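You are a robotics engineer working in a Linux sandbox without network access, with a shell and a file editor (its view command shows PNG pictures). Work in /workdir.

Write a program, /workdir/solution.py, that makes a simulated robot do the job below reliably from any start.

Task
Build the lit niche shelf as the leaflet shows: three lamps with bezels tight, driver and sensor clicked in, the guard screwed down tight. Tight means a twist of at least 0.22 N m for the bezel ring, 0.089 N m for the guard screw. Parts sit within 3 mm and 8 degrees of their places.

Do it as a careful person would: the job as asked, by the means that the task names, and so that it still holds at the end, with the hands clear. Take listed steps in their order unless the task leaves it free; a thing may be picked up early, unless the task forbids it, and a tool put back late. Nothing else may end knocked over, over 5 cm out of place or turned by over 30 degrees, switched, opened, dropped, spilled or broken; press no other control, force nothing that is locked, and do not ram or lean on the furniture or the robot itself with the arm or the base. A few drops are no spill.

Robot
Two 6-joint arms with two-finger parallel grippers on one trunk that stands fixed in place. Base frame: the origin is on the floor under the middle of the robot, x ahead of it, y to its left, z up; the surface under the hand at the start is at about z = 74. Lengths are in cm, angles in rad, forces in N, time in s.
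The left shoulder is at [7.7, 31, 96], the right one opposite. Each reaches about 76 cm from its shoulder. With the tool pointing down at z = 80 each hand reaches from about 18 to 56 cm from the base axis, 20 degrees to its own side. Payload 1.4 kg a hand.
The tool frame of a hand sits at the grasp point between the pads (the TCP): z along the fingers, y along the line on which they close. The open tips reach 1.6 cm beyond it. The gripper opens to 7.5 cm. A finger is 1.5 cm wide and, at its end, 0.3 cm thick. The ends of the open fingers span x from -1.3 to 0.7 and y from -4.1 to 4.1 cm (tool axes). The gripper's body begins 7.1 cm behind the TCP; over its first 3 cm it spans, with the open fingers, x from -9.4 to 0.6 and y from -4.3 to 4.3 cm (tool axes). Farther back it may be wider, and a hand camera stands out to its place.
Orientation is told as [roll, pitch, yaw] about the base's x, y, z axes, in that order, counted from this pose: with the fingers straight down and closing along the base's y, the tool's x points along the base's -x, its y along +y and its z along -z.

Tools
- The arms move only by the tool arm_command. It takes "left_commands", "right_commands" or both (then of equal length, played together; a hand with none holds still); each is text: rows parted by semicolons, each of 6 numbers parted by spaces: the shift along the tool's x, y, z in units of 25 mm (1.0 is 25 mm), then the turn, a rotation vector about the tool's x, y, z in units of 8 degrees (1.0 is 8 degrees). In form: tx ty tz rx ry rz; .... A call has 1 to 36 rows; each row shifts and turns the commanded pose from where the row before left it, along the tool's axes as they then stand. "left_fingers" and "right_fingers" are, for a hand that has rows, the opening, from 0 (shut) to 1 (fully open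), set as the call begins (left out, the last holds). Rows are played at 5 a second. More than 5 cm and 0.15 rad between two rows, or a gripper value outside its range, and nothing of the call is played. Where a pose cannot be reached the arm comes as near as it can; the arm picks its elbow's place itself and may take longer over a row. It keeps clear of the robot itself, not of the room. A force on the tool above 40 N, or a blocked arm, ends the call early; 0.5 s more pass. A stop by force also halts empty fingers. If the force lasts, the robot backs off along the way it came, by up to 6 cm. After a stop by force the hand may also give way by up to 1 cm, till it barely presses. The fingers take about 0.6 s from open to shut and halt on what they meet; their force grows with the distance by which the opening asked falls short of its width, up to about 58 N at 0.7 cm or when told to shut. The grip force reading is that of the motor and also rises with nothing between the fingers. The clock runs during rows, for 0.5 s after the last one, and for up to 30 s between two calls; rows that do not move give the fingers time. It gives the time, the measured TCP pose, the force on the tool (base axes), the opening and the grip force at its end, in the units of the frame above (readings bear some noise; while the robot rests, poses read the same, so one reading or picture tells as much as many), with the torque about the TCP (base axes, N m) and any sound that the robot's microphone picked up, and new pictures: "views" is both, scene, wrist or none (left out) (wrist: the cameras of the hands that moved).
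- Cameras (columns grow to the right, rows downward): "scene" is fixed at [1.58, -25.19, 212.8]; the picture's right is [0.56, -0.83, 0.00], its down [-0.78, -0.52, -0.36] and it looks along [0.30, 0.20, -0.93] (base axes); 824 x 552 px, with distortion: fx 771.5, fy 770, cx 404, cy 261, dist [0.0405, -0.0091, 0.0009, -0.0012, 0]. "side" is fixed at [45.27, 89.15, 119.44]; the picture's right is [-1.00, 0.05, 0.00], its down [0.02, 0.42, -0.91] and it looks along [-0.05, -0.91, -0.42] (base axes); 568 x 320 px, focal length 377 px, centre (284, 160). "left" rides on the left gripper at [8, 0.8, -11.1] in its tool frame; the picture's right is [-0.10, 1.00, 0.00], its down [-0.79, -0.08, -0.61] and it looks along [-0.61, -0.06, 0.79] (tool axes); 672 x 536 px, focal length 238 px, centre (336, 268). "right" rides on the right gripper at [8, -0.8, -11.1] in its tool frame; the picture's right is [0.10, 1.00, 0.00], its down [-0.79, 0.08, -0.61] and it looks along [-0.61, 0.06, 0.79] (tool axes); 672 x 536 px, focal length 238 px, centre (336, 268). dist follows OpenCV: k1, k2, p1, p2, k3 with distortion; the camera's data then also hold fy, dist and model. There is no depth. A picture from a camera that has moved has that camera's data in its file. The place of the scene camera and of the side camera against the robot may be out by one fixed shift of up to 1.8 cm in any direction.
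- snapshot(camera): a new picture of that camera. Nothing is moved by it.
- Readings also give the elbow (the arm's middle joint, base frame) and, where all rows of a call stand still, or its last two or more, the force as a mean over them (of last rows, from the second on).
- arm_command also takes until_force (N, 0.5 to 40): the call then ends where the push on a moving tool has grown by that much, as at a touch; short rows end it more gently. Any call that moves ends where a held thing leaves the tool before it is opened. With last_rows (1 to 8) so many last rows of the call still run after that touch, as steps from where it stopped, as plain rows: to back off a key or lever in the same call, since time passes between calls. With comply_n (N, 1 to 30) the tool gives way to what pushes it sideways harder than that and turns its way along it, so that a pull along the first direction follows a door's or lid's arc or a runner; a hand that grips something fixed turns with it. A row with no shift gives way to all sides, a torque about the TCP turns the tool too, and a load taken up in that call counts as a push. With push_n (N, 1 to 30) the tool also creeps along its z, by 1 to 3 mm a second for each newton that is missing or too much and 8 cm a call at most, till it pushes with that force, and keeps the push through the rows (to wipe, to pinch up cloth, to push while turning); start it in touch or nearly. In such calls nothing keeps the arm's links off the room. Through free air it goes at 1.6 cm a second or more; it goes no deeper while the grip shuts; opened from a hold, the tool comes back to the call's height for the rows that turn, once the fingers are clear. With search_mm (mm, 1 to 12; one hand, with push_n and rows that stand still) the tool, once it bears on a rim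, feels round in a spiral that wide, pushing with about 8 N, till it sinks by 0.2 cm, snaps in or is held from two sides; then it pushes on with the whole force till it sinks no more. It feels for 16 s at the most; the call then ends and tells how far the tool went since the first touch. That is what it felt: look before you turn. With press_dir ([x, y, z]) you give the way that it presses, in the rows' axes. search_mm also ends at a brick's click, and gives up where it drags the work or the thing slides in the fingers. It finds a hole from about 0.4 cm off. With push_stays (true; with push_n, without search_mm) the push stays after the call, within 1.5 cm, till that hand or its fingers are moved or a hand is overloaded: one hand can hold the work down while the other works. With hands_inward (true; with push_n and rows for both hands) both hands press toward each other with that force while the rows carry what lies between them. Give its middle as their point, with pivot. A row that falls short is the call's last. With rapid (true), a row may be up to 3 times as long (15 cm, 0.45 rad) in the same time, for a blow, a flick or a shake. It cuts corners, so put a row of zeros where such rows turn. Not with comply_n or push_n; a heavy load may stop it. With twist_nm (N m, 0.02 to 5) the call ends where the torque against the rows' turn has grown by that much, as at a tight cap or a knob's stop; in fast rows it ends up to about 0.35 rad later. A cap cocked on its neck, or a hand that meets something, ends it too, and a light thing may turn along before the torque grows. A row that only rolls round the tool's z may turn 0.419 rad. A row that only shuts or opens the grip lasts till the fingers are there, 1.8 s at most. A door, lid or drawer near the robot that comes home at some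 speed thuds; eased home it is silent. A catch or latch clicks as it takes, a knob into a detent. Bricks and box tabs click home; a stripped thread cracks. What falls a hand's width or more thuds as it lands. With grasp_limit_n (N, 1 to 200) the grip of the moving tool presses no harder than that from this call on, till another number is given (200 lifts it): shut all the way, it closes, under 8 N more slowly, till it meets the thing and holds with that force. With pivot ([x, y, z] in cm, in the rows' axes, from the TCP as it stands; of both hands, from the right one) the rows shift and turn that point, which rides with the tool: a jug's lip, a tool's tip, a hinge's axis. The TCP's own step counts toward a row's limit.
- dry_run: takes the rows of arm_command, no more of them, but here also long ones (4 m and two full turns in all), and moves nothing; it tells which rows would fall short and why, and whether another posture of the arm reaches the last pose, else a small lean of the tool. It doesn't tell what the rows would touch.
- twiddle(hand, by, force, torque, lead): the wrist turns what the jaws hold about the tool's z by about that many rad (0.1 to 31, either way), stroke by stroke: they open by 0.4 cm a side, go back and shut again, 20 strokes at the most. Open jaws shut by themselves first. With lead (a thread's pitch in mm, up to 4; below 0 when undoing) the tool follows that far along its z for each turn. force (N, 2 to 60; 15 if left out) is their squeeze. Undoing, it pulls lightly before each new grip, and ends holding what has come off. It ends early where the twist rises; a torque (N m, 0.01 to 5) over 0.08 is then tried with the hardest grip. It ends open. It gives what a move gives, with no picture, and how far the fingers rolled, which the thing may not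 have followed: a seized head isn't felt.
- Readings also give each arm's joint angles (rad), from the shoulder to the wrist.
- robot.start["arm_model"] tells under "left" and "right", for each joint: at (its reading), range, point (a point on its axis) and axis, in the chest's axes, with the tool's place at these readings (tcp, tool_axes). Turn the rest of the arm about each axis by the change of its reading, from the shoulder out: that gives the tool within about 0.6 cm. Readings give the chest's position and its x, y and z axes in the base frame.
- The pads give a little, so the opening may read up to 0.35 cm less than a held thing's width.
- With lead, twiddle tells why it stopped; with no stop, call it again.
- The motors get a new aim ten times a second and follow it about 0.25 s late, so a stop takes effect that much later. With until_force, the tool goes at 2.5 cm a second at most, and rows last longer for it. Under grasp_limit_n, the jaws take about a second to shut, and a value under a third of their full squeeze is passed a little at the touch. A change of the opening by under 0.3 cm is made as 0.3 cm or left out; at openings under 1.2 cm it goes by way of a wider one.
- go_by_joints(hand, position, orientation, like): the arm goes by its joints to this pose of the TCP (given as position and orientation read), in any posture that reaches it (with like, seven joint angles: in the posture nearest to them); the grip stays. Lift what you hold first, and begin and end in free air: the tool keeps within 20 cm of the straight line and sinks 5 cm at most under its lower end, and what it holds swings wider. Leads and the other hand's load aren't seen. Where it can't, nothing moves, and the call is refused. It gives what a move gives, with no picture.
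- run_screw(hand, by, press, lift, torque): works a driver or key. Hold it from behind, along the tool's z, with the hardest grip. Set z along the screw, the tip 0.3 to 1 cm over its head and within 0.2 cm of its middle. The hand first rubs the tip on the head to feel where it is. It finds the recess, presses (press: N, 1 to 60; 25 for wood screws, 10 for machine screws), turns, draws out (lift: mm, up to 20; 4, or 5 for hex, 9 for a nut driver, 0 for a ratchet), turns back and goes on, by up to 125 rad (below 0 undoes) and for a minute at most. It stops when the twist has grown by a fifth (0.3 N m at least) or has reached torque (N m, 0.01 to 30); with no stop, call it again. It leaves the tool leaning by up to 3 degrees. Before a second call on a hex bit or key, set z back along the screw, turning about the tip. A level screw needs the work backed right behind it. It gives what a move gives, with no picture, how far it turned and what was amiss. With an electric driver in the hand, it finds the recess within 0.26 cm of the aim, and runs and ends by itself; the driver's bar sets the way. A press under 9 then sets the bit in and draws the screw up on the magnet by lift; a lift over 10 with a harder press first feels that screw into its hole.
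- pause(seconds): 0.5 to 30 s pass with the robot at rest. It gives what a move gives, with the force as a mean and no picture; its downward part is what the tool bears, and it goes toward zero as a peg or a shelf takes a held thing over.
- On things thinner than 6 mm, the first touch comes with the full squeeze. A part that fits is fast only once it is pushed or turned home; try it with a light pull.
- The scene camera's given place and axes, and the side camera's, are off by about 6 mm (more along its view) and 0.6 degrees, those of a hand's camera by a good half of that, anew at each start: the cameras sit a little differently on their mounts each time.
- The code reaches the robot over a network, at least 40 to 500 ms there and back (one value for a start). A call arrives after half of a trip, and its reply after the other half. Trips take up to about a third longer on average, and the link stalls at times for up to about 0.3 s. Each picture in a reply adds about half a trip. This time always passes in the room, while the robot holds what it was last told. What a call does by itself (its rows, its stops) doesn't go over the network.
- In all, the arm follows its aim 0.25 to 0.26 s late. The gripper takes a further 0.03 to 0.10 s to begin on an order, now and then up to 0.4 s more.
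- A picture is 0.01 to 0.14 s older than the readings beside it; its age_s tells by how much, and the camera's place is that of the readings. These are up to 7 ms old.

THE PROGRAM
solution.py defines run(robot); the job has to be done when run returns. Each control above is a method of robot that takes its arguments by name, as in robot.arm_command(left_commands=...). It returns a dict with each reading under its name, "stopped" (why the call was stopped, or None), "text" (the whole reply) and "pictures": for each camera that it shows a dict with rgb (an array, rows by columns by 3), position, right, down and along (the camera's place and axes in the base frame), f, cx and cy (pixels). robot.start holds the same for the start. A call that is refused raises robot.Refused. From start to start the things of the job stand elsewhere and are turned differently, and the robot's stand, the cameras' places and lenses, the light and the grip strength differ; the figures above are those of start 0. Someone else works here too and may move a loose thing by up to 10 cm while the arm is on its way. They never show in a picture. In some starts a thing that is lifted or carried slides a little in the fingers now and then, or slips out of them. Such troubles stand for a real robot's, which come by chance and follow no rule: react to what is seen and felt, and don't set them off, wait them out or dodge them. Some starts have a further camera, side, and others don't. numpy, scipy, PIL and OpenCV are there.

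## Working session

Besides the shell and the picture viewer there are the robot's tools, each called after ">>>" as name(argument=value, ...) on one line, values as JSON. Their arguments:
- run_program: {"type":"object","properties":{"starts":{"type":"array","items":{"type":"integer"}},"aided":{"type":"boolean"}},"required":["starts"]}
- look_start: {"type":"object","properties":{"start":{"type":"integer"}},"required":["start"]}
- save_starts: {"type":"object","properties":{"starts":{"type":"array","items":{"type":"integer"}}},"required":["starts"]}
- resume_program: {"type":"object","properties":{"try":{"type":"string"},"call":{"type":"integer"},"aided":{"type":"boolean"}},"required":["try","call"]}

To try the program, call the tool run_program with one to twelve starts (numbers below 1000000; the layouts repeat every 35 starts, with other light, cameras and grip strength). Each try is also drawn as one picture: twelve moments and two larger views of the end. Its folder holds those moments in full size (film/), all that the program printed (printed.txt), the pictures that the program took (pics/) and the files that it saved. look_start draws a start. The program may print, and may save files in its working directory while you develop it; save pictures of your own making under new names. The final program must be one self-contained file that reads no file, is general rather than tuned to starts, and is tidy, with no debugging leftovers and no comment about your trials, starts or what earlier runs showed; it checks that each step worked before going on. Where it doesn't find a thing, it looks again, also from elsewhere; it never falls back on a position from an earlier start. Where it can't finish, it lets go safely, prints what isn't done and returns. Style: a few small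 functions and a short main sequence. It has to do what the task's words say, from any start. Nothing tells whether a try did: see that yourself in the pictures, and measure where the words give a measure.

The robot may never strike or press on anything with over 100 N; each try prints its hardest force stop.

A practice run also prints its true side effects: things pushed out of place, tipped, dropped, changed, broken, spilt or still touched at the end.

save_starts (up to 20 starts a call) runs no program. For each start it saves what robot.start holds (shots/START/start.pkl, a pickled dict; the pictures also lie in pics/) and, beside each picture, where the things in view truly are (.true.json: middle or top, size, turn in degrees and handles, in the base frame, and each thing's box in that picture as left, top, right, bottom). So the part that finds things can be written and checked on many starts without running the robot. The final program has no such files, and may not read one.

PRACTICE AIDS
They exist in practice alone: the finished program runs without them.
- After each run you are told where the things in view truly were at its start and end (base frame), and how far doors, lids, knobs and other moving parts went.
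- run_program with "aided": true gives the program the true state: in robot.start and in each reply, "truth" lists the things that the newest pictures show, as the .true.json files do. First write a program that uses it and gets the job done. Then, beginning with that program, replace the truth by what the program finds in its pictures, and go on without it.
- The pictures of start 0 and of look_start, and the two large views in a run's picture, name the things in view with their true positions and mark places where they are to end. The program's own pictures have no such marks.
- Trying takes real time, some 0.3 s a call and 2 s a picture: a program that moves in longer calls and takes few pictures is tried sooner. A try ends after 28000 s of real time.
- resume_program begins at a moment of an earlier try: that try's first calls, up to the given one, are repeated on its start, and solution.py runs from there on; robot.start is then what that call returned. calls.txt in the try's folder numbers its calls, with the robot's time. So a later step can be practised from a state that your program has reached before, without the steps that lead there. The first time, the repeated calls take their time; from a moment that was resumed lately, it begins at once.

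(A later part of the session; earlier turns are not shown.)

```bash
cd /workdir; cat s.sh; ./s.sh 043 "" 130 | head -230
```

```text
#!/bin/bash
# s.sh runprefix [exclude regex] [width]: summary of stages and troubles
for d in $(ls -d /workdir/runs/$1* | sort -t t -k3 -n); do echo -n "-${d##*start}- "; grep -h '##\|TROUBLE\|Error\|  !' $d/out.txt | grep -v "${2:-heard: snap\|torque grew\|stops so far}" | sed 's/  */ /g; s/the commanded pose is now the measured one//; s/stopped in row [0-9]* ([a-z]* hand)://; s/hand out of reach, approached as far as the arm can/REACH/' | cut -c1-${3:-130} | awk '/ OK /{printf "%s:%s ", $3, $5; n=1; next} {if(n)print ""; n=0; print} END{if(n)print ""}' | sed 's/## //g'; done
-0- calibrate:45 move_shelf:463 driver0:71 fix-driver:37 guard0:63 
 309 TROUBLE the fingers did not get the guard screw
screw0:283 screw1:157 
 580 TROUBLE the fingers did not get the guard screw
fix-screw:744 fix-screw:470 
-5- calibrate:44 move_shelf:422 driver0:67 fix-driver:36 guard0:64 screw0:154 
 390 TROUBLE the guard screw has moved in the fingers
 460 ! 1128.9 left ['heard: thud, thud', ' the held thing left the tool; ']
 460 TROUBLE the left arm was stopped:  the held thing left the tool; 
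 720 TROUBLE no loose guard screw is in sight
1183 TROUBLE no loose guard screw is in sight
 try: _persist(rig, step, *a); say('##', name, 'OK', round(now(rig) - t))
 if reply.get('time_s', 0) > LIMIT[0]: raise KeyError('time limit')
KeyError: 'time limit'
-7- calibrate:40 move_shelf:455 driver0:68 fix-driver:28 guard0:62 screw0:184 
 358 TROUBLE the fingers met something beside the guard screw
 379 TROUBLE the fingers did not get the guard screw
 415 ! 1023.8 right [' the held thing left the tool; ']
 415 TROUBLE the right arm was stopped:  the held thing left the tool; 
screw1:332 
 629 ! 1615.6 left [' the held thing left the tool; ']
fix-screw:654 
 880 TROUBLE the fingers do not come down round the guard screw
fix-screw:711 
-11- calibrate:44 move_shelf:449 driver0:100 
 235 ! 619.0 right [' the force on the tool passed its limit at 42 N (the readings are from after the stop); ']
 235 TROUBLE the right arm was stopped:  the force on the tool passed its limit at 42 N (the readings are from after the stop); 
fix-driver:44 
 252 TROUBLE no hand reaches far enough
 264 TROUBLE no hand reaches far enough
 273 TROUBLE no hand reaches far enough
 297 TROUBLE no hand reaches far enough
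 321 TROUBLE no hand reaches far enough
 342 TROUBLE no hand reaches far enough
 348 driver0 FAILED no hand reaches far enough
-13- calibrate:47 move_shelf:474 driver0:71 fix-driver:33 guard0:68 screw0:179 screw1:144 fix-screw:796 fix-screw:477 
-15- calibrate:42 move_shelf:442 driver0:60 fix-driver:30 guard0:58 
 327 ! 797.9 right [' the held thing left the tool; ']
 327 TROUBLE the right arm was stopped:  the held thing left the tool; 
 328 ! 799.1 right ['heard: thud, thud']
screw0:400 
 436 TROUBLE the guard screw is not where it was
 702 TROUBLE no loose guard screw is in sight
 719 TROUBLE no hand reaches far enough
 823 TROUBLE the guard screw is not where it was
1067 TROUBLE no loose guard screw is in sight
1335 TROUBLE no loose guard screw is in sight
1341 screw1 FAILED no loose guard screw is in sight
-19- calibrate:44 move_shelf:435 driver0:62 fix-driver:26 guard0:74 screw0:182 
 345 TROUBLE the fingers did not get the guard screw
 419 TROUBLE the guard screw has moved in the fingers
 446 TROUBLE the fingers met something beside the guard screw
 490 TROUBLE the fingers met something beside the guard screw
screw1:870 fix-screw:683 fix-screw:486 
-20- calibrate:42 
 181 TROUBLE exp the light module is not where it was
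move_shelf:491 driver0:70 fix-driver:37 guard0:82 screw0:161 
 390 TROUBLE the fingers did not get the guard screw
screw1:238 
 613 TROUBLE the fingers did not get the guard screw
fix-screw:761 
 966 TROUBLE the fingers did not get the guard screw
fix-screw:767 
-22- calibrate:42 move_shelf:416 driver0:63 fix-driver:26 guard0:64 
 267 TROUBLE the fingers met something beside the guard screw
 348 TROUBLE the guard screw does not sit right
 449 TROUBLE the guard screw has moved in the fingers
 501 TROUBLE the guard screw has moved in the fingers
 530 TROUBLE the fingers met something beside the guard screw
screw0:810 
 765 TROUBLE the guard screw is not where it was
1077 TROUBLE no loose guard screw is in sight
 try: _persist(rig, step, *a); say('##', name, 'OK', round(now(rig) - t))
 if reply.get('time_s', 0) > LIMIT[0]: raise KeyError('time limit')
KeyError: 'time limit'
-24- calibrate:41 move_shelf:489 
 249 TROUBLE the plug-in driver does not sit right
driver0:139 
 274 ! 690.4 left [' the force on the tool passed its limit at 41 N (the readings are from after the stop); ']
 274 TROUBLE the left arm was stopped:  the force on the tool passed its limit at 41 N (the readings are from after the stop); 
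 296 ! 728.2 left [' the force on the tool passed its limit at 42 N (the readings are from after the stop); ']
 296 TROUBLE the left arm was stopped:  the force on the tool passed its limit at 42 N (the readings are from after the stop); 
fix-driver:75 
 313 TROUBLE no hand reaches far enough
 325 TROUBLE no hand reaches far enough
 334 TROUBLE no hand reaches far enough
 354 TROUBLE no hand reaches far enough
 371 TROUBLE no hand reaches far enough
 388 TROUBLE no hand reaches far enough
 394 driver0 FAILED no hand reaches far enough
-31- calibrate:40 
 29 ! 77.5 left [' the held thing left the tool; ']
 29 TROUBLE the left arm was stopped:  the held thing left the tool; 
move_shelf:506 driver0:67 fix-driver:30 guard0:55 
 331 TROUBLE the guard screw does not sit right
screw0:227 
 649 TROUBLE no hand reaches far enough
 789 TROUBLE the guard screw is not where it was
 845 TROUBLE no hand reaches far enough
1107 TROUBLE the guard screw is not where it was
1244 TROUBLE the guard screw is not where it was
1368 TROUBLE the guard screw is not where it was
1374 screw1 FAILED the guard screw is not where it was
-34- calibrate:41 
 87 ! 217.8 left ['heard: thud, thud', ' the arm was blocked; ']
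 87 TROUBLE exp the left arm was stopped:  the arm was blocked; 
 88 ! 219.0 left ['heard: thud']
 198 TROUBLE exp no loose light module is in sight
 266 TROUBLE exp no loose light module is in sight
 334 TROUBLE exp no loose light module is in sight
 402 TROUBLE exp no loose light module is in sight
move_shelf:980 driver0:53 fix-driver:34 guard0:56 screw0:104 
 592 TROUBLE the fingers met something beside the guard screw
 662 TROUBLE the fingers met something beside the guard screw
screw1:500 
 902 ! 2203.0 left ["left REACH: row 2 (row 2: the arm can't take that pose from this posture; short by 1.3 cm and 0.035 rad)"]
 902 TROUBLE the left arm was stopped: out of reach
 904 ! 2206.6 left ['left REACH: row 9 (row 9: joint 4 at its end (1 is at the shoulder); short by 1.0 cm and 0.0 rad)']
 980 TROUBLE the fingers did not get the guard screw
fix-screw:779 fix-screw:394 
```

```bash
cd /workdir; cat src/i_skills.py
```

```text
# ---------------------------------------------------------------- finding, taking and putting down

def side_by_side(arm, T, width):
    """Pictures from left and right of a pose of the tool. As the hand doesn't turn, they tell heights well."""
    for side in (-1, 1):
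        arm.travel(arm.within_reach(move(*3.5 * side * T[:3, 1] * [1, 1, 0]) @ T, 0.2), width=width)
        yield arm.look()


def examine_screw(rig, arm, guess, place):
    """A screw near this guess as two pictures show it, with its score."""
    sights, point = [], guess.middle
    for view in side_by_side(arm, place, OPEN):
        sights.append((view.eye, spot_screw(view, np.r_[point[:2], rig.surface(point)], 1.4 if sights else 3.0)))
        score, T = max(sights[-1][1], key=lambda match: match[0])
        trace("picture", "examine", arm, view, Part(SCREW, T))
        point = Part(SCREW, T).middle
        if score < 0.3:
            return score, Part(SCREW, T)
    scores = np.mean([[score for score, _ in matches] for _, matches in sights], 0)
    part = Part(SCREW, None)
    for eye, matches in sights:
        part.pose = matches[np.argmax(scores)][1]
        settle(rig, part, eye)
    return scores.max(), part


def examine_part(rig, arm, guess, place):
    """A part near this guess as one picture shows it, with its score."""
    arm.travel(place, width=OPEN)
    kind, view, foot = guess.kind, arm.look(), np.r_[guess.middle[:2], rig.surface(guess.middle)]
    fit = search_part(view, kind, kind.resting(move(), foot) if kind is SENSOR else guess.pose)
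    score, part = fit.share, Part(kind, fit.pose)
    if kind is SENSOR:
        match, T = spot_sensor(view, foot)
        if match > (0.72 if score < 0.66 else 0.9):
            score, part.pose = match, T
        settle(rig, part, view.eye)
    trace("picture", "examine", arm, view, part)
    return score, part


def examine(rig, guess):
    """Have a close look at a place where a part may be; gives the part, or None."""
    kind, arm = guess.kind, rig.use(rig.nearest(guess.middle))
    place = arm.viewpoint(guess.middle, (0, 0.5, -0.5)[rig.troubles % 3])
    score, part = (examine_screw if kind is SCREW else examine_part)(rig, arm, guess, place)
    trace("examine", kind.name, arm.side, guess.middle, round(score, 2), part.middle - guess.middle, "tilt", np.degrees(tilt_of(part.pose)).round())
    done = any(other.kind is kind and norm(other.middle - part.middle) < 1.5 for other in rig.on_shelf())
    if kind is not SCREW:
        return part if score > 0.71 and not done else None
    in_cup = norm((carry(rig.trays[1], SENSOR_CUP) - part.middle)[:2]) < 1.3    # the empty cup looks like a screw's head
    return part if score > (0.47 if rig.surface(part.middle) == SHELF_TOP else 0.39) and not done and not in_cup else None


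def find(rig, kind):
    """A loose part of a kind, seen from close by. Those that were missed before come last."""
    for closely in (False, True):
        rig.survey(closely)
        guesses = [part for part in rig.strays[:4] + rig.loose if part.kind is kind]
        for guess in sorted(guesses, key=lambda part: rig.missed(part) // 3):
            if part := examine(rig, guess):
                rig.strays = [other for other in rig.strays if other.distance(part.middle) > 5]
                return part
    raise Trouble(f"no loose {kind.name} is in sight")


def follow(rig, arm, part, view, reach):
    """Correct the pose of a part by this picture."""
    trace("picture", "high" if reach > 1 else "hover", arm, view, part)
    part.pose = rig.sight_shelf(arm, view) if part.kind is SHELF else track(view, part, reach)
    if part.kind.lying:
        settle(rig, part, view.eye)


def approach(rig, arm, part, grasp):
    """Bring the open fingers just over a part, looking at it on the way."""
    kind, part.sightings = part.kind, []
    high = raised(part.pose @ grasp, kind.depth + 4 + 7 * kind.lying * max(-(part.pose @ grasp)[2, 0], 0) / 1.4)
    if kind.lying:
        for view in side_by_side(arm, high, opening(kind)):
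            follow(rig, arm, part, view, 1.4)
        arm.travel(raised(part.pose @ grasp, 3))
    else:
        arm.travel(arm.within_reach(high), width=opening(kind))
        follow(rig, arm, part, arm.look(), 1.4)
    arm.rehearse(raised(part.pose @ grasp, kind.depth + 0.7), within=0.1, tries=2)
    if kind is not SHELF and not kind.lying:
        follow(rig, arm, part, arm.look(), 0.6)


def touch_down(arm, part, grasp):
    """Lower the open fingers on what a screw lies on. That height tells where on the line of sight the screw is."""
    sight = part.pose[:3, 3] - np.mean([eye for eye, _ in part.sightings], 0)
    for _ in range(4):
        arm.lower(raised(part.pose @ grasp, -0.65), 1.5)
        rise = carry(arm.pose, hand_points(arm.width))[:, 2].min() - carry(part.pose, SCREW.outline())[:, 2].min()
        shift = sight * rise / sight[2]
        part.pose = move(*shift) @ part.pose
        trace("touch", 10 * shift, 10 * (arm.pose - part.pose @ grasp)[:3, 3])
        if norm((arm.pose - part.pose @ grasp)[:2, 3]) < 0.22 and rise > -0.35:
            return
        if abs(part.middle[2] - TABLE - 2) > 3:
            break
    raise Trouble("the fingers met something beside the guard screw")


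def reach_down(arm, part, grasp):
    """Lower the open fingers round a part that stands free."""
    goal = part.pose @ grasp
    miss = arm.lower(goal, part.kind.depth + 0.7)
    trace("lowered", miss * [10, 10, 10, 57, 57, 57])
    if miss[2] > 0.2:
        arm.send([arm.aim_at(raised(goal, -min(miss[2], 0.5)))], rest=1)
    if (arm.pose - goal)[2, 3] > 0.5:
        raise Trouble(f"the fingers met something beside the {part.kind.name}")


def pick(rig, arm, part, grasp):
    """Take a part; gives whether it sits in the fingers as planned."""
    kind, grazing = part.kind, part.kind is SCREW and part.pose[2, 2] < 0.9
    rig.misses.append(part.pose @ grasp)
    rig.strays = [part] * (kind is not SHELF) + rig.strays
    approach(rig, rig.use(arm), part, grasp)
    (touch_down if grazing else reach_down)(arm, part, grasp)
    held = move(*carry(inv(arm.pose), (part.pose @ grasp)[:3, 3]) * [1, 0, 1]) @ inv(grasp)
    arm.shut(45 if kind in (SCREW, SHELF) else 30)
    trace("shut", arm.width, arm.squeeze)
    firm = abs(arm.width - kind.width) < 0.2 + 0.02 * kind.width
    if not firm and not (kind is SCREW and arm.width > 0.25):
        raise Trouble(f"the fingers did not get the {kind.name}")
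    arm.load, arm.weight, arm.origin = Part(kind, held), kind.weight, arm.pose
    rig.strays = [other for other in rig.strays if other is not part]
    rig.misses.pop()
    on_head = kind is SCREW and not grazing and part.pose[2, 3] < rig.surface(part.middle) + 1.15
    return firm and not on_head


def check_hold(arm):
    if not arm.holds:
        raise Trouble(f"the {arm.load.kind.name} slipped out of the fingers")


def let_go(rig, arm):
    """Open the fingers and go up; gives the part where it should now be."""
    part = Part(arm.load.kind, arm.pose @ arm.load.pose)
    arm.load, arm.weight = None, 0.0
    rig.strays.insert(0, part)
    arm.press(0)
    arm.open(opening(part.kind))
    arm.straight(arm.within_reach(raised(arm.pose, part.kind.depth + 2.5)), step=1.0)
    return part


def put(rig, arm, T=None):
    """Put the load down in this pose, or else at a free place nearby, if need be tilted as it is held or where it lay."""
    kind = arm.load.kind
    if T is None:
        ground, held = Ground(rig), arm.pose @ arm.load.pose
        points = ground.free_places(kind, held[:3, 3])
        proper = [T for point in points for T in rests(kind, point)]
        anyhow = [kind.resting(turn(a * Z) @ move(*-held[:3, 3]) @ held, point) for point in points for a in span(PI, PI / 6)]
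        cost = costs(arm, ground, np.reshape(proper + anyhow, (-1, 4, 4)) @ inv(arm.load.pose), opening(kind))
        cost[len(proper):] += 10
        T = (proper + anyhow + [raised(arm.origin @ arm.load.pose, 0.3)])[np.argmin(np.r_[cost, 25])]
    arm.straight(arm.within_reach(raised(arm.pose, 2)), step=1.0)
    arm.travel(raised(T @ inv(arm.load.pose), 3))
    check_hold(arm)
    arm.lower(raised(T @ inv(arm.load.pose), -0.4), 1.0)
    let_go(rig, arm)


def shove(rig, ground, height, ways):
    """Push something of this height with the shut fingertips; gives how far they went.

    Each of the `ways` to choose from has a cost, the point on the ground where the fingers meet the thing, and a shift.
    """
    turns = np.array([hand_at(0 * Z, yaw, tilt) @ turn(roll * Z) for yaw in np.arange(24) * PI / 12
                      for tilt in (0, 0.3, 0.6, 0.8, 0.95, 1.07) for roll in np.arange(-3, 4) * PI / 6])
    tips, options = carry_all(turns, fingertips()), []
    lowest = tips[..., 2].min(1)
    for cost, point, shift in ways:
        way, starts = shift / norm(shift), turns.copy()
        weights = np.exp(tips @ way / 0.1) * (tips[..., 2] < lowest[:, None] + 0.8 * height)
        leading = (tips * weights[..., None]).sum(1) / weights.sum(1)[:, None]
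        starts[:, :3, 3] = point - 0.8 * way - np.c_[leading[:, :2], lowest]
        for arm in rig.arms:
            total = cost + sum(costs(arm, ground, T, 0, 0.6) for T in (starts, move(*shift + 0.5 * Z) @ starts)) / 3
            options.append((total.min(), arm, starts[np.argmin(total)], shift + 0.8 * way))
    total, arm, start, shift = min(options, key=lambda option: option[0], default=(np.inf,) * 4)
    if np.isinf(total):
        raise Unreachable("no hand reaches far enough")
    trace("shove", arm.side, start[:3, 3], shift, total.round(1), "tilt", np.degrees(PI - tilt_of(start)).round(), "lean", np.degrees(np.arcsin(start[2, 1])).round())
    rig.use(arm).travel(arm.within_reach(raised(start, height + 2), 0.05), width=0, grasp_limit_n=12)
    arm.rehearse(raised(start, height + 0.5), within=0.2, tries=1)
    trace("shove down", 10 * arm.lower(raised(start, -0.6), height + 1.1)[:3])
    way, short, beyond = shift / norm(shift), 0, 0
    for _ in range(4):      # the soft arm falls short by more, the heavier the thing is
        beyond = min(beyond + short, 4.5)
        arm.straight(move(*shift + beyond * way) @ raised(start, -0.6 - 0.12 * beyond), step=0.5, rest=1)
        short = norm(shift) - (arm.pose - start)[:3, 3] @ way
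        trace("shove end", round(beyond, 1), 10 * (arm.pose - move(*shift) @ start)[:3, 3], arm.reply[arm.side + "_contact_force"])
        if short < 0.8:
            break
    arm.straight(arm.within_reach(raised(arm.pose, 3), 0.05))
    return shift - (short + 0.8) * way


def rake(rig, part, topple=False):
    """Push a part that the hands can't take well toward a better place, or push it high up so that it falls over."""
    kind, ground, ways = part.kind, Ground(rig, part), []
    outline = carry(part.pose, kind.outline())
    foot = np.r_[part.middle[:2], rig.surface(part.middle)]

    def badness(shift):
        remote = abs(norm(abs((foot + shift)[:2]) - [6, 30]) - 38)
        return max(remote, 12) + 2 * max(0, kind.radius + 2.5 - sample(ground.room, cells(foot + shift)))

    for way in arc(0 * Z, 1, Z, 24)[:, :3]:
        behind = foot + way * ((outline - foot) @ way).min()
        for length in [2.5] if topple else [2, 4, 6]:
            swept = outline + np.arange(0.5, length + 0.6, 0.5)[:, None, None] * way
            uphill = (ground.under(swept).max(1) > max(foot[2] + 0.4, ground.under(outline).max())).any()
            gain = badness(0 * way) - badness(length * way)
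            if (gain > 0.7 or topple) and not uphill and carry(inv(rig.edge), swept)[..., 0].min() > 2:
                ways.append((length - 3 * gain, behind + 1.5 * topple * Z, length * way))
    rig.misses.append(part.pose)
    top = outline[:, 2].max() - foot[2] - topple
    try:
        shift = shove(rig, ground, top, ways)
    except Unreachable:  # with no finger behind it, it may yet come along with a finger on its top
        shift = shove(rig, ground, 0.2, [(cost, foot + top * Z + 0.8 * shift / norm(shift), shift) for cost, _, shift in ways])
    rig.strays[:0] = [Part(kind, move(*share * shift) @ part.pose) for share in (0.8, 0.2)]


def open_corner(rig, part):
    """If a screw lies in the corner between the table and a tray, push that tray aside; gives whether it did."""
    if part.kind is not SCREW or any(part.distance(point) < 3.5 for point in rig.corners):
        return False
    for n, tray in enumerate(rig.trays):
        at = carry(inv(tray), part.middle)
        if at[2] < 0.1 and gap(tray, TRAY, part.middle) < 1.5:
            axis = np.argmax(abs(at[:2]) - TRAY)
            out, along = np.sign(at[axis]) * np.eye(3)[axis], np.eye(3)[1 - axis]
            ways = [(abs(x) / 5, carry(tray, (TRAY[axis] + 0.4) * out + x * along - 0.8 * Z), -2.6 * tray[:3, :3] @ out)
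                    for x in span(10, 1) if 3 < abs(x - at[1 - axis]) < 7]
            rig.corners.append(part.middle)
            with suppress(Unreachable):
                rig.trays[n] = move(*0.8 * shove(rig, Ground(rig, part), 0.9, ways)) @ tray
                rig.strays.insert(0, part)
                return True
    return False


# ---------------------------------------------------------------- fitting

def sight(rig, arm, seat):
    """Look at the load and the shelf; gives the pose of the tool at which the load would be in its seat."""
    view = arm.look()
    check_hold(arm)
    trace("picture", "sight", arm, view, Part(arm.load.kind, arm.pose @ arm.load.pose))
    arm.load.pose = track_load(view, arm.pose, arm.load)
    return rig.sight_shelf(arm, view) @ seat @ inv(arm.load.pose)


def off_seat(arm, goal):
    """How far the load is over its seat and beside it, and how far it leans."""
    here, there = arm.pose @ arm.load.pose, goal @ arm.load.pose
    trace("off seat", (here - there)[:3, 3] * 10, step_of(inv(there) @ here)[3:] * 57)
    return (here - there)[2, 3], norm((here - there)[:2, 3]), norm(step_of(inv(there) @ here)[3:5])


def wiggle(arm, goal, radius, twist):
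    """Slide the load round in a spiral while it bears on the rim."""
    part, t = goal @ arm.load.pose, np.arange(1, 25) / 24
    path = [move(*radius * min(k + 0.3, 1) * np.array([np.cos(6 * PI * k), np.sin(6 * PI * k), 0]))
            @ part @ turn(twist * np.sin(10 * PI * k) * Z) @ inv(arm.load.pose) for k in t]
    arm.send([arm.aim_at(T) for T in path + [goal]], rest=1)


def bring(rig, arm, seat):
    """Carry the load over a seat; gives the seat, turned as is best for the hand and as high as the load stays at first."""
    kind = arm.load.kind
    seats = likes(kind, raised(seat, kind.short))
    seat = seats[np.argmin(fitting_costs(rig, arm, Ground(rig), rig.shelf @ seats @ inv(arm.load.pose), kind))]
    arm.straight(arm.within_reach(raised(arm.pose, 2)), step=1.0)
    arm.travel(raised(rig.shelf @ seat @ inv(arm.load.pose), kind.entry - kind.short + 1.5))
    return seat


NUDGES = 0.13 * np.array([[0, 0], [0, 0], [1, 0], [-1, 0], [0, 1], [0, -1]])


def insert(rig, arm, seat):
    """Bring the load down into its seat."""
    kind, goal = arm.load.kind, sight(rig, arm, seat)
    rim, planned = kind.entry - kind.short, arm.pose
    for k, nudge in enumerate(NUDGES):
        if norm(step_of(inv(planned) @ goal)[3:5]) > 0.33:
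            raise Trouble(f"the {kind.name} has tipped in the fingers")
        arm.rehearse(raised(goal, rim + 0.5))
        goal = sight(rig, arm, seat)
        aim = move(*goal[:3, :2] @ nudge) @ raised(goal, -0.25)
        arm.lower(aim, rim + 0.55)
        if off_seat(arm, goal)[0] > 0.2:
            wiggle(arm, aim, 0.3, 0.03 * bool(kind.ways))
        goal = sight(rig, arm, seat)
        height, aside, lean = off_seat(arm, goal)
        if (height < 0.3 and lean < 0.07) or (k > 0 and height < rim - 0.5 and aside < 0.2):
            return
    raise Trouble(f"the {kind.name} does not go in")


def insert_screw(rig, arm, seat):
    """Tap the screw on the guard's tab, then where the hole should be, till it sinks deeper than on the tab."""
    goal, on_tab = sight(rig, arm, seat), []
    ways = np.c_[np.cross(goal[:3, 1], Z), goal[:3, 1]] * [[1], [1], [0]]
    for nudge in np.array([[0, 0.45], *NUDGES, [0, -0.45], [0, 0], [0.26, 0], [-0.26, 0]]):
        arm.rehearse(raised(move(*ways @ nudge) @ goal, 0.9), tries=2)
        goal = sight(rig, arm, seat)
        arm.lower(raised(move(*ways @ nudge) @ goal, -0.5), 1.4)
        height = off_seat(arm, sight(rig, arm, seat))[0]
        trace("side", arm, raised(move(*ways @ nudge) @ goal, -0.5), ways[:, 1], len(on_tab) == 0 or height < min(max(on_tab) - 0.13, 0.5))
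        if abs(nudge[1]) > 0.4:
            on_tab.append(height)
        elif height < min(max(on_tab) - 0.13, 0.5):
            return
    raise Trouble("the guard screw does not go in")


def check_seat(rig, arm, kind, seat, over=0.0):
    """See that a part sits in its seat, or this far over it."""
    view = arm.look()
    want = rig.sight_shelf(arm, view, Part(kind, rig.shelf @ raised(seat, over))) @ raised(seat, over)
    view.pose = arm.pose @ arm.mount
    trace("picture", "check", arm, view, Part(kind, want))
    T = track(view, Part(kind, want), 0.6)
    shift, turned = on_level(view, T[:3, 3], want[2, 3]) - want[:3, 3], step_of(inv(want) @ T)[3:]
    trace("check", kind.name, shift * 10, (T - want)[2, 3] * 10, turned * 57)
    if norm(shift) > (0.2 if kind in (SCREW, MODULE) else 0.3) or norm(turned) > (0.3 if kind is SENSOR else 0.12):
        raise Trouble(f"the {kind.name} does not sit right")


def click_in(rig, part):
    """Press a part home with the shut fingers."""
    kind, seat, offset = part.kind, part.pose, 3.0 * X * (part.kind is DRIVER)
    point = carry(rig.shelf @ raised(seat, kind.short), offset)
    arm = rig.use(rig.nearest(point))
    way = point[:2] - arm.shoulder
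    hand = hand_at(1.55 * Z, np.arctan2(way[1], way[0]))
    arm.travel(raised(move(*point) @ hand, 2.5), width=0, grasp_limit_n=12)
    goal = move(*carry(rig.sight_shelf(arm, arm.look()) @ raised(seat, kind.short), offset)) @ hand
    arm.rehearse(raised(goal, 0.6))
    arm.lower(raised(goal, -0.3), 0.4)
    arm.clicked = False
    for force in (8, 15, 21, 26, 30, 34, 38, 41, 44, 47, 50):
        arm.press(force, goal)
        trace("press", force, (arm.pose - goal)[:3, 3] * 10, arm.reply[arm.side + "_contact_force"], arm.clicked)
        if arm.clicked:
            break
    arm.press(0, goal)
    arm.straight(raised(goal, 3), width=OPEN)
    if not arm.clicked:
        raise Trouble(f"the {kind.name} does not click in")
    check_seat(rig, arm, kind, seat)


def longest_stroke(rig, point, yaws):
    """The arm that can turn the farthest over a point without a break, and the yaws of that turn."""
    poses = np.array([hand_at(point, yaw) for yaw in yaws])
    for spare in (0.11, 0.05):
        runs = []
        for arm in sorted(rig.arms, key=lambda arm: norm(point[:2] - arm.shoulder)):
            good = np.flatnonzero((arm.margins(poses) - [0, 0, spare, spare - 0.05, 0, 0.1, 0]).min(-1) > 0.04)
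            runs += [(arm, yaws[run[:27]]) for run in np.split(good, np.flatnonzero(np.diff(good) > 1) + 1)]
        arm, run = max(runs, key=lambda run: len(run[1]))
        if len(run) > 8:
            return arm, run
    raise Trouble("no hand can turn there")


class Wrench:
    """A hand that turns a ring or a screw clockwise, stroke by stroke. Its fingertips go to `tips` in the shelf's frame."""

    def __init__(self, rig, part, tips, yaws, width):
        self.rig, self.part, self.tool, self.width = rig, part, tips + 1.55 * Z, width
        self.arm, self.yaws = longest_stroke(rig, carry(rig.shelf, self.tool), yaws)
        self.strokes, self.twists, self.shelf = 0, [], rig.shelf
        rig.use(self.arm).travel(hand_at(carry(rig.shelf, self.tool + 3 * Z), np.median(self.yaws)), width=width)
        self.centre()
        self.engage()

    def centre(self):
        """Look where the shelf is now, as it may slide."""
        covered = Part(self.part.kind, self.rig.shelf @ raised(self.part.pose, self.part.kind.short))
        view = self.arm.look()
        self.point = carry(self.rig.sight_shelf(self.arm, view, covered), self.tool)
        trace("picture", "centre", self.arm, view, covered)
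        trace("centre", self.arm.side, len(self.yaws), self.point * 10, np.degrees(yaw_of(self.rig.shelf)).round(1))
        if self.part.kind is SCREW and abs(yaw_of(inv(self.shelf) @ self.rig.shelf)) > 0.15:
            raise Trouble("the shelf has turned")

    def engage(self):
        """Come down round the part."""
        start = hand_at(self.point, self.yaws[0])
        self.arm.travel(raised(start, 3), width=self.width)
        for _ in range(3):
            self.arm.rehearse(raised(start, 2.1), within=0.1, tries=2)
            if self.arm.lower(start, 2.1)[2] < 0.55:
                return
        raise Trouble(f"the fingers do not come down round the {self.part.kind.name}")

    def aims(self, yaws, push=0.0):
        return np.array([self.arm.aim_at(hand_at(self.point, yaw), push) for yaw in yaws])

    def leave(self):
        self.arm.straight(raised(self.arm.pose, 4), step=1.0)

    def come_back(self, done):
        """Roll back with open fingers. The wrist's lean, which would stick where the grip left it, runs in from one side."""
        arm = self.arm
        for _ in range(3):
            aims = self.aims(np.r_[self.yaws[done:0:-1], self.yaws[0] - [0.06, 0.02, 0, 0]])
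            aims[:, 4] -= np.linspace(0.035, 0, len(aims))
            arm.send(aims)
            miss, done = arm.pose[:2, 3] - self.point[:2], 3
            arm.bias[:2] = np.clip(arm.bias[:2] - 0.5 * miss, -0.4, 0.4)
            trace("    back", miss * 10)
            if norm(miss) < 0.25:
                return
        raise Stopped("the fingers do not come back round the part")

    def hop_back(self, done):
        """The same by way of the air, where there is no room to roll the open fingers."""
        arm, hands = self.arm, [hand_at(self.point, yaw) for yaw in self.yaws[done::-1]]
        arm.send([arm.aim_at(T) for T in [raised(hands[0], z) for z in (1, 2, 2.6)] + [raised(T, 2.6) for T in hands]])
        miss = arm.lower(hands[-1], 2.1)
        trace("    hop", miss[:3] * 10)
        if miss[2] > 0.55 or norm(miss[:2]) > 0.3:
            raise Stopped("the fingers do not come back round the part")
        arm.bias[:2] = np.clip(arm.bias[:2] - 0.5 * miss[:2], -0.4, 0.4)

    @property
    def tight(self):
        """Whether the twist, which bends the wrist, has twice been well over that of the free thread."""
        return self.part.kind is BEZEL and len(self.twists) > 1 and min(self.twists[-2:]) > min(np.median(self.twists), 0.15) + 0.28

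    def turn(self, push, freely):
        """Turn with shut fingers; after `freely` rad in small steps, till the part is tight."""
        arm, fast = self.arm, self.yaws[self.yaws[0] - self.yaws <= max(freely, 0)]
        for yaws in [fast, *np.arange(fast[-1] - 0.065, self.yaws[-1] - 0.01, -0.065)[:, None]]:
            arm.send(self.aims(yaws, push))
            self.twists.append(STIFFNESS[5] * (arm.q - arm.aim)[5] * arm.sign)
            if self.tight:
                break
        trace("     end", round(self.yaws[0] - yaws[-1], 1), arm.width, arm.squeeze, (arm.pose[:3, 3] - self.point) * 10, "twists", np.round(100 * np.array(self.twists[-14 if len(fast) < len(self.yaws) else -1:])).astype(int))

    def stroke(self, grip, push, freely=np.inf):
        """Grip, turn, let go and come back."""
        arm, kind = self.arm, self.part.kind
        arm.shut(grip)
        trace("stroke", round(self.part.turned, 1), arm.width, arm.squeeze, (arm.pose[:3, 3] - self.point) * 10)
        if abs(arm.width - kind.width) > 0.25:
            raise Trouble(f"the fingers did not get the {kind.name}")
        with suppress(Stopped):
            self.turn(push, freely)
        yaw, smooth = yaw_of(arm.pose @ DOWN), not arm.reply["stopped"] and norm(arm.pose[:2, 3] - self.point[:2]) < 0.6
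        done = int(np.argmin(abs(wrap(self.yaws - yaw))))
        self.part.turned, self.strokes = self.part.turned + self.yaws[0] - self.yaws[done], self.strokes + 1
        if self.strokes > 60:
            raise Trouble(f"the {kind.name} does not turn")
        with suppress(Stopped):
            arm.send(self.aims([yaw, yaw]), width=self.width)
            if self.tight:
                return
            if smooth and self.strokes % 2 == 0:
                self.centre()
            if smooth:
                return self.hop_back(done) if kind is SCREW else self.come_back(done)
        self.leave()
        self.centre()
        self.engage()


def tighten_bezel(rig, part):
    """Turn the ring on till it is tight. Its thread has a little over two and a half turns at the least."""
    wrench = Wrench(rig, part, carry(part.pose, -1.2 * Z), np.arange(3.4, -3.4, -0.13), 7.4)
    while not wrench.tight:
        if part.turned > 27:
            raise Trouble("the bezel ring does not get tight")
        felt = wrench.twists and wrench.twists[-1] > 0.4
        wrench.stroke(26, 8, 0 if felt else 15.5 - part.turned)
    wrench.leave()
    check_seat(rig, wrench.arm, BEZEL, part.pose)


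def standing_out(wrench):
    """How far a screw's head stands over its seat, as the shut fingers feel it against the guard's top."""
    arm, rig, head = wrench.arm, wrench.rig, wrench.part.pose[:3, 3]
    top = np.r_[POCKET[:2] + 0.65 * (head - POCKET)[:2], GUARD.seats[0][2, 3]]
    yaw = np.median(wrench.yaws)
    wrench.leave()
    arm.travel(hand_at(carry(rig.shelf, head + 4 * Z), yaw), width=0, grasp_limit_n=12)
    shelf = rig.sight_shelf(arm, arm.look())
    high, level = (arm.feel(hand_at(carry(shelf, point + 1.55 * Z), yaw), over) for point, over in ((head, 1.0), (top, 0.3)))
    trace("standing", 10 * high, 10 * level)
    arm.straight(raised(arm.pose, 2))
    wrench.engage()
    return high - level


def tighten_screw(rig, part):
    """Turn the screw down with the fingertips, and on till they slip on its head."""
    out = np.sign(part.pose[0, 3] - POCKET[0])
    facing = wrap(yaw_of(rig.shelf) + PI * (out < 0))
    wrench = Wrench(rig, part, carry(part.pose, [0.1 * out, 0, -0.5]), facing - span(1.7, 0.13), 1.35)
    goal, standing = 36, 1.0
    for _ in range(4):
        while part.turned < goal:
            wrench.stroke(45, 2)
        if abs(standing) < 0.25:
            return wrench.leave()
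        standing = standing_out(wrench)
        goal = part.turned + 36 * max(standing, 0) + 9
    raise Trouble("the guard screw does not go down")
```

```bash
cd /workdir; cat src/j_main.py src/h_plan.py
```

```text
# ---------------------------------------------------------------- the job

TRIES = 12


def clear_hand(rig, arm):
    """Bring a hand into free air, and put down what it still holds."""
    if arm.load and not arm.holds:
        lost = Part(arm.load.kind, arm.pose @ arm.load.pose)
        rig.strays.insert(0, Part(lost.kind, lost.kind.resting(turn(yaw_of(lost.pose) * Z), np.r_[lost.middle[:2], rig.surface(lost.middle)])))
        arm.load, arm.weight = None, 0.0
    if arm.load and arm.load.kind is SHELF:
        arm.straight(raised(arm.pose, SHELF_TOP - 0.5 - (arm.pose @ arm.load.pose)[2, 3]), step=0.5, rest=2)
        let_go(rig, arm)
    if not arm.load:
        arm.open(min(arm.width + 1.5, OPEN))
    with suppress(Stopped):
        arm.straight(arm.within_reach(raised(arm.pose, 4)), step=1.0)
    arm.jump(arm.aloft(arm.pose))
    if arm.load:
        put(rig, arm)


def recover(rig):
    """After trouble: have both hands empty and parked, and see whether the shelf has moved."""
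    for _ in range(3):
        try:
            for arm in rig.arms:
                if not arm.parked:
                    clear_hand(rig, arm)
            return rig.refind_shelf()
        except MISHAPS as trouble:
            trace("TROUBLE in recovery", trouble)
    if any(arm.holds for arm in rig.arms):
        raise Trouble("a part could not be put down")


def shelf_goal(rig):
    """Where both arms reach all of the shelf: near the table's edge, between the trays."""
    middle = (rig.trays[0][1, 3] + rig.trays[1][1, 3]) / 2
    edge = carry(rig.edge, middle * Y)[0]
    yaw = -PI / 2 if edge < 26 and abs(wrap(yaw_of(rig.shelf) + PI / 2)) < 0.8 else PI / 2
    return move(max(min(edge + 9, 38), edge + 7.3, 32), middle, SHELF_TOP) @ turn(yaw * Z)


def make_room(rig, goal):
    """Set aside the parts that lie where the shelf is to go."""
    room, shelf = Part(SHELF, goal), Part(SHELF, rig.shelf)

    def in_the_way(part):
        return part and room.distance(part.middle) < max(part.kind.radius + 0.8, 3.2) and shelf.distance(part.middle) > 0

    for _ in range(10):
        rig.survey()
        guesses = rig.likely() + [part for part in rig.loose if part.kind is SCREW][2:]
        part = next(filter(in_the_way, (examine(rig, guess) for guess in filter(in_the_way, guesses))), None)
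        if part is None:
            return
        rig.bare &= room.distance(GRID) > 3
        fetch(rig, part, None)
    raise Trouble("there is no room for the shelf")


def move_shelf(rig):
    goal, shelf = shelf_goal(rig), Part(SHELF, rig.shelf)
    trace("goal", goal[:3, 3], yaw_of(goal), "from", shelf.pose[:3, 3], yaw_of(shelf.pose))
    make_room(rig, goal)
    arm, grasp, _, _ = plan(rig, shelf, goal)
    pick(rig, arm, shelf, grasp)
    path = np.array([between(shelf.pose, goal, t) for t in np.linspace(0, 1, 25)])
    underside = shifted(move(), span(15, 1), span(8.5, 0.85))[:, :3, 3]
    lift = Ground(rig, shelf).under(carry_all(path, underside)).max() - TABLE + 1.2
    arm.send([arm.aim_at(raised(path[0], z) @ inv(arm.load.pose)) for z in np.linspace(0, lift, 6)], rest=1)
    trace("lifted", lift, arm.width, arm.reply[arm.side + "_contact_force"], (arm.pose @ arm.load.pose - path[0])[:3, 3])
    check_hold(arm)
    arm.send([arm.aim_at(raised(T, lift) @ inv(arm.load.pose)) for T in path])
    check_hold(arm)
    trace("set down", arm.lower(raised(goal, -0.5) @ inv(arm.load.pose), lift))
    rig.put_shelf(let_go(rig, arm).pose, 1.0, 0.05)
    rig.study_shelf()


def sits(rig, kind, seat, over):
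    """Whether a part sits in its seat, or this far over it. A screw is looked at from straight above."""
    point = carry(rig.shelf, seat[:3, 3] + over * Z)
    arm = rig.nearest(point)
    place = arm.viewpoint(point)
    if kind is SCREW:
        places = np.array([hand_at(point + 4.5 * Z, yaw, -0.57) for yaw in span(PI, PI / 12)])
        cost = np.array([costs(each, Ground(rig), places, OPEN) for each in rig.arms])
        arm, place = rig.arms[np.argmin(cost.min(1))], places[np.argmin(cost.min(0))]
    rig.use(arm).travel(place, width=OPEN)
    rig.sight_shelf(arm, arm.look(), Part(kind, rig.shelf @ seat))
    with suppress(Trouble):
        check_seat(rig, arm, kind, seat, over)
        return True
    return False


def already_in(rig, part, seat):
    """The seat, turned as the part is, if the part that was just examined sits in it; else None."""
    kind = part.kind
    seat = min(likes(kind, seat), key=lambda T: norm(step_of(inv(rig.shelf @ T) @ part.pose)[3:]))
    away = norm((rig.shelf @ raised(seat, kind.short) - part.pose)[:3, 3] * [1, 1, kind is not SCREW])
    return seat if away < (1.2 if kind is SCREW else 0.7) and sits(rig, kind, seat, kind.short) else None


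def fetch(rig, part, seat):
    """Gives the arm that holds the part ready for its seat, or None if the part could only be brought to a better place."""
    if open_corner(rig, part):
        return None
    if part.kind is SCREW and not part.lies and rig.surface(part.middle) < SHELF_TOP and rig.missed(part) % 3 < 2:
        if gap(rig.trays[1] @ move(*SCREW_BLOCK), (1.5, 3.2), part.middle) > 0:
            with suppress(Unreachable):
                return rake(rig, part, topple=True)     # from above, one can't tell which of its ends is up
    try:
        arm, grasp, stage, risk = plan(rig, part, seat)
    except Unreachable:
        return rake(rig, part)
    if risk > 6 and norm(part.middle[:2] - arm.shoulder) > 60:
        with suppress(Unreachable):
            return rake(rig, part)
    return arm if pick(rig, arm, part, grasp) and stage is None else put(rig, arm, stage)


def install(rig, arm, seat):
    """Put the load into a seat; gives the seat, turned as the part is."""
    kind, seat = arm.load.kind, bring(rig, arm, seat)
    (insert_screw if kind is SCREW else insert)(rig, arm, seat)
    let_go(rig, arm)
    check_seat(rig, arm, kind, raised(seat, -kind.short), kind.short)
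    rig.strays.pop(0)
    return raised(seat, -kind.short)


def still_seated(rig, part):
    """Look whether a part that isn't fast has stayed in its seat. If not, it counts as loose again."""
    if sits(rig, part.kind, part.pose, part.kind.short):
        return True
    rig.fitted.remove(part)
    rig.strays.insert(0, Part(part.kind, rig.shelf @ part.pose))
    return False


def seat_part(rig, kind, seat):
    """Find a part and bring it to its seat, if need be by way of the table."""
    beneath = [part for part in rig.fitted if part.distance(seat[:3, 3]) < 2 and not part.fast and rig.wanted(SCREW) == 2][-1:]
    for _ in range(14):
        part = find(rig, kind)
        if rig.troubles and beneath and part.distance(carry(rig.shelf, seat[:3, 3])) > 5:
            if not still_seated(rig, beneath.pop()):
                return
        pose = already_in(rig, part, seat)
        if pose is None and (arm := fetch(rig, part, rig.shelf @ seat)):
            pose = install(rig, arm, seat)
        if pose is not None:
            return rig.fitted.append(Part(kind, pose))
    raise Trouble(f"the {kind.name} can't be taken the right way up")


def fasten(rig, part):
    """Screw or click a seated part home."""
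    if rig.troubles and part.turned < 5 and not still_seated(rig, part):
        return
    {BEZEL: tighten_bezel, SCREW: tighten_screw}.get(part.kind, click_in)(rig, part)
    part.fast = True


def steps_left(rig):
    """What remains to be done, in the leaflet's order, each with its name. Both screws go in before they are tightened."""
    steps, last = [], []
    for kind in PARTS:
        for seat in kind.seats:
            part = rig.seated(kind, seat)
            if part is None:
                steps.append((f"seating a {kind.name}", seat_part, kind, seat))
            if kind.short and not (part and part.fast):
                (last if kind is SCREW else steps).append((f"fastening a {kind.name}", fasten, part))
    return steps + last


def persist(rig, step, *arguments):
    """Do a step, trying again after trouble."""
    for rig.troubles in range(TRIES):
        try:
            return step(rig, *arguments)
        except MISHAPS as trouble:
            trace("TROUBLE", trouble)
            last = trouble
            recover(rig)
    raise Trouble(last)


def build(rig):
    persist(rig, Rig.calibrate)
    persist(rig, move_shelf)
    for _ in range(2 * len(steps_left(rig))):
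        for _, step, *arguments in steps_left(rig)[:1]:
            persist(rig, step, *arguments)


def run(robot):
    rig = Rig(robot)
    trace("rig", rig)
    try:
        build(rig)
    except MISHAPS as trouble:
        print("Stopped:", trouble)
    for arm in rig.arms:
        with suppress(*MISHAPS):
            if arm.load:
                clear_hand(rig, arm)
            arm.park()
    if steps_left(rig):
        print("Not done:", ", ".join(name for name, *_ in steps_left(rig)))


# ---------------------------------------------------------------- choosing grasps and places

class Ground:
    """How high things stand on the table, one part left out. Their sides slope, to keep the hand off them."""
    SLOPE = 1.6

    def __init__(self, rig, without=None):
        parts, clutter = rig.likely() + rig.on_shelf(), rig.clutter.copy()
        for part in parts + [without] * bool(without):
            clutter[part.distance(GRID) < (0.5 if part.kind is SCREW else 2.2)] = 0
        clutter = cv2.morphologyEx(clutter, cv2.MORPH_OPEN, disc(0.5)) | (GRID[..., 0] < 12)
        things = [(TRAY_TOP + 3.5, cv2.distanceTransform(1 - clutter, cv2.DIST_L2, 3) * CELL)]
        for T, holders in zip(rig.trays, HOLDERS):
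            things.append((TRAY_TOP, gap(T, TRAY, GRID)))
            things += [(TRAY_TOP + at[2], np.maximum(gap(T @ move(*at), half, GRID) - r, 0)) for at, half, r in holders]
        things += [(carry(part.pose, part.kind.outline())[:, 2].max(), part.distance(GRID)) for part in parts
                   if without is None or norm(part.middle - without.middle) > 0.5 + 0.5 * without.kind.radius]
        self.height = np.max([np.maximum(top - self.SLOPE * away, TABLE) for top, away in things], 0).astype(np.float32)
        self.floor = np.where(np.minimum(*[gap(T, TRAY, GRID) for T in rig.trays]) == 0, TRAY_TOP, TABLE)
        flat = rig.bare | (without.distance(GRID) < 1.5 if without else False)
        self.room = sum(cv2.distanceTransform((flat & (self.floor == z) & (abs(self.height - z) < 0.01)).astype(np.uint8),
                                              cv2.DIST_L2, 3) for z in (TABLE, TRAY_TOP)) * CELL
        self.near_trays = (GRID[..., 1] < rig.trays[0][1, 3] + 19) & (GRID[..., 1] > rig.trays[1][1, 3] - 19)

    def under(self, points):
        return np.maximum(sample(self.height, cells(points)), TABLE)

    def free_places(self, kind, near, most=16):
        """Bare points of the table and the trays with room for a part and the fingers, those next to `near` first."""
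        good = (self.room > kind.radius + max(kind.half) + 1.5) & (abs(FROM_SHOULDER - 35) < 12) & (GRID[..., 0] > 20)
        scores = good * self.near_trays / (1 + norm(GRID - near[:2]))
        return [np.r_[GRID[at], self.floor[at]] for at in peaks(scores, 5 / CELL, 0, most)]


def opening(kind):
    return min(kind.width + 1.7, OPEN)


def grasps(kind):
    """Poses of the tool in the frame of a part."""
    yaws = [0, PI] if any(kind.half) else np.arange(24) * PI / 12
    pitches = np.radians(np.arange(-132, 228, 6) if kind.lying else np.arange(-36, 49, 6))
    holds = [hand_at([*handle, -kind.depth], yaw, pitch) @ inv(pad_point(kind, pitch))
             for handle in kind.handles for yaw in yaws for pitch in pitches]
    if kind is SCREW:  # taken askew, it turns between the fingers; that will do to bring it to a better place
        side = inv(kind.resting(turn(kind.lying * Y), 0 * Z))
        holds += [side @ hand_at([0.15, 0, 0.3], yaw, pitch) @ inv(pad_point(kind, pitch))
                  for yaw in yaws if abs(np.sin(yaw)) > 0.4 for pitch in np.radians([-15, 0, 15, 30, 42, 48])]
    return np.array(holds)


def pad_point(kind, pitch):
    """The place between the pads that goes to a part's grasping depth."""
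    return move(0.12, 0, 1.3) if kind.lying else move(np.clip(1.5 * pitch, -0.5, 0.5), 0, 1.55)


def likes(kind, T):
    """All poses in which a part is the same as in this one."""
    n = kind.ways or 24
    return np.array([T @ turn(2 * PI * k / n * Z) for k in range(n)])


def costs(arm, ground, poses, width, steep=0.5):
    """How bad these poses of the tool are: for their tilt, the joints' limits and what the hand would touch."""
    cost = np.full(poses.shape[:-2], np.inf)
    ok = PI - tilt_of(poses) < max(0.92, 2 * steep - 0.1)
    margins = arm.margins(raised(poses[ok], 1.5)) - [0, 0, 0.08, 0, 0, 0, 0]
    ok[ok] = margins.min(-1) > 0.03
    if ok.any():
        margins, poses = margins[margins.min(-1) > 0.03], poses[ok]
        hand = hand_points(width)
        points, spare = carry_all(poses, hand), np.minimum(0.05 * norm(hand[:, ::2] - [0, 1.55]), 0.5) - 0.13
        deep = np.maximum((ground.under(points) - points[..., 2] + spare).max(-1), 0)
        cost[ok] = (((PI - tilt_of(poses)) / steep) ** 2 + (poses[:, 2, 1] / 0.3) ** 2
                    + 3 * np.exp(-margins / 0.13).sum(-1) + np.where(deep < 1.2, (deep / 0.2) ** 2, np.inf))
    return cost


def fitting_costs(rig, arm, ground, poses, kind):
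    """The same for poses at a seat, where the camera should be over the shelf, and straight over a screw."""
    if kind is SCREW:
        aslant = np.arccos(poses[..., 2, :3] @ [0.54, 0, -0.84])
        return costs(arm, ground, raised(poses, -0.3), 1.5) + np.where(aslant < 0.17, (aslant / 0.15) ** 2, np.inf)
    blind = gap(rig.shelf, (11, 4.5), carry_all(poses, np.array([[6.0, 0, 0]]))[..., 0, :])
    return costs(arm, ground, poses, opening(kind), 0.25) + (blind / 5) ** 2 * (kind is not SHELF)


def rests(kind, point):
    """Poses in which a part may be put down at a point. From the steepest of its tilts the sensor falls on its side."""
    tilts = {SCREW: [kind.lying], SENSOR: [0, kind.lying, 1.85, PI]}.get(kind, [0])
    return [kind.resting(R, point) for tilt in tilts for R in kind.on_side(12, tilt)]


def plan(rig, part, seat):
    """The arm and the grasp for a part, where to put it down if it can't go straight to its seat, and the grasp's cost.

    `seat` is in the base frame; with None the part only goes out of the way.
    """
    kind, ground, width = part.kind, Ground(rig, part), opening(part.kind)
    if not kind.ways and abs(part.pose[2, 2]) < 0.999:
        part.pose = part.pose @ turn(np.arctan2(-part.pose[2, 1], -part.pose[2, 0]) * Z)
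    holds = grasps(kind)
    hands = part.pose @ holds
    again = sum(6 * (norm((hands - T)[:, :3, :3].reshape(-1, 9)) < 0.6) * (norm((hands - T)[:, :3, 3]) < 1.5) for T in rig.misses)
    askew = 3 * (abs(holds[:, 2, 1]) > 0.1)
    aslant = np.where((kind is SCREW) & (abs(hands[:, 2, 1]) > 0.15), np.inf, 0)     # both fingers have to touch down
    take = np.array([costs(arm, ground, hands, width) + again + askew + aslant for arm in rig.arms])
    give = np.zeros_like(take)
    if seat is not None:
        ends = likes(kind, raised(seat, kind.short))[:, None] @ holds
        give = np.array([fitting_costs(rig, arm, ground, ends, kind).min(0) for arm in rig.arms])
    total, stages = (take + give + (np.inf if seat is None else 0))[:, None], [None]
    if total.min() > 6 + 3 * (kind is SCREW) and kind is not SHELF:
        near = np.array([30, 50 * np.sign(part.pose[1, 3])]) if seat is None else rig.shelf[:2, 3]
        stages += [T for point in ground.free_places(kind, near) for T in rests(kind, point)]
    if len(stages) > 1:
        put, ahead = np.array([costs(arm, ground, np.array(stages[1:])[:, None] @ holds, width) for arm in rig.arms]), give
        for _ in range(3):
            later = (put + (ahead + askew)[:, None]).min((0, 2))[:, None] + 4
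            ahead = np.minimum(give, (put + later).min(1))
        total = np.concatenate([total, take[:, None] + put + later], 1)
    a, s, g = np.unravel_index(np.argmin(total), total.shape)
    trace("plan", kind.name, part.pose[:3, 3], "tilt", np.degrees(tilt_of(part.pose)).round(), rig.arms[a].side, "direct",
          total[:, 0].min().round(1), "best", total.min().round(1), "take", take[a, g].round(1), "hand tilt",
          np.degrees(PI - tilt_of(part.pose @ holds[g])).round(), None if s == 0 else (stages[s][:3, 3], np.degrees(tilt_of(stages[s])).round()))
    if np.isinf(total.min()) or take[a, g] > 16:
        raise Unreachable(f"no hand can take the {kind.name} where it lies")
    return rig.arms[a], holds[g], stages[s], take[a, g]
```

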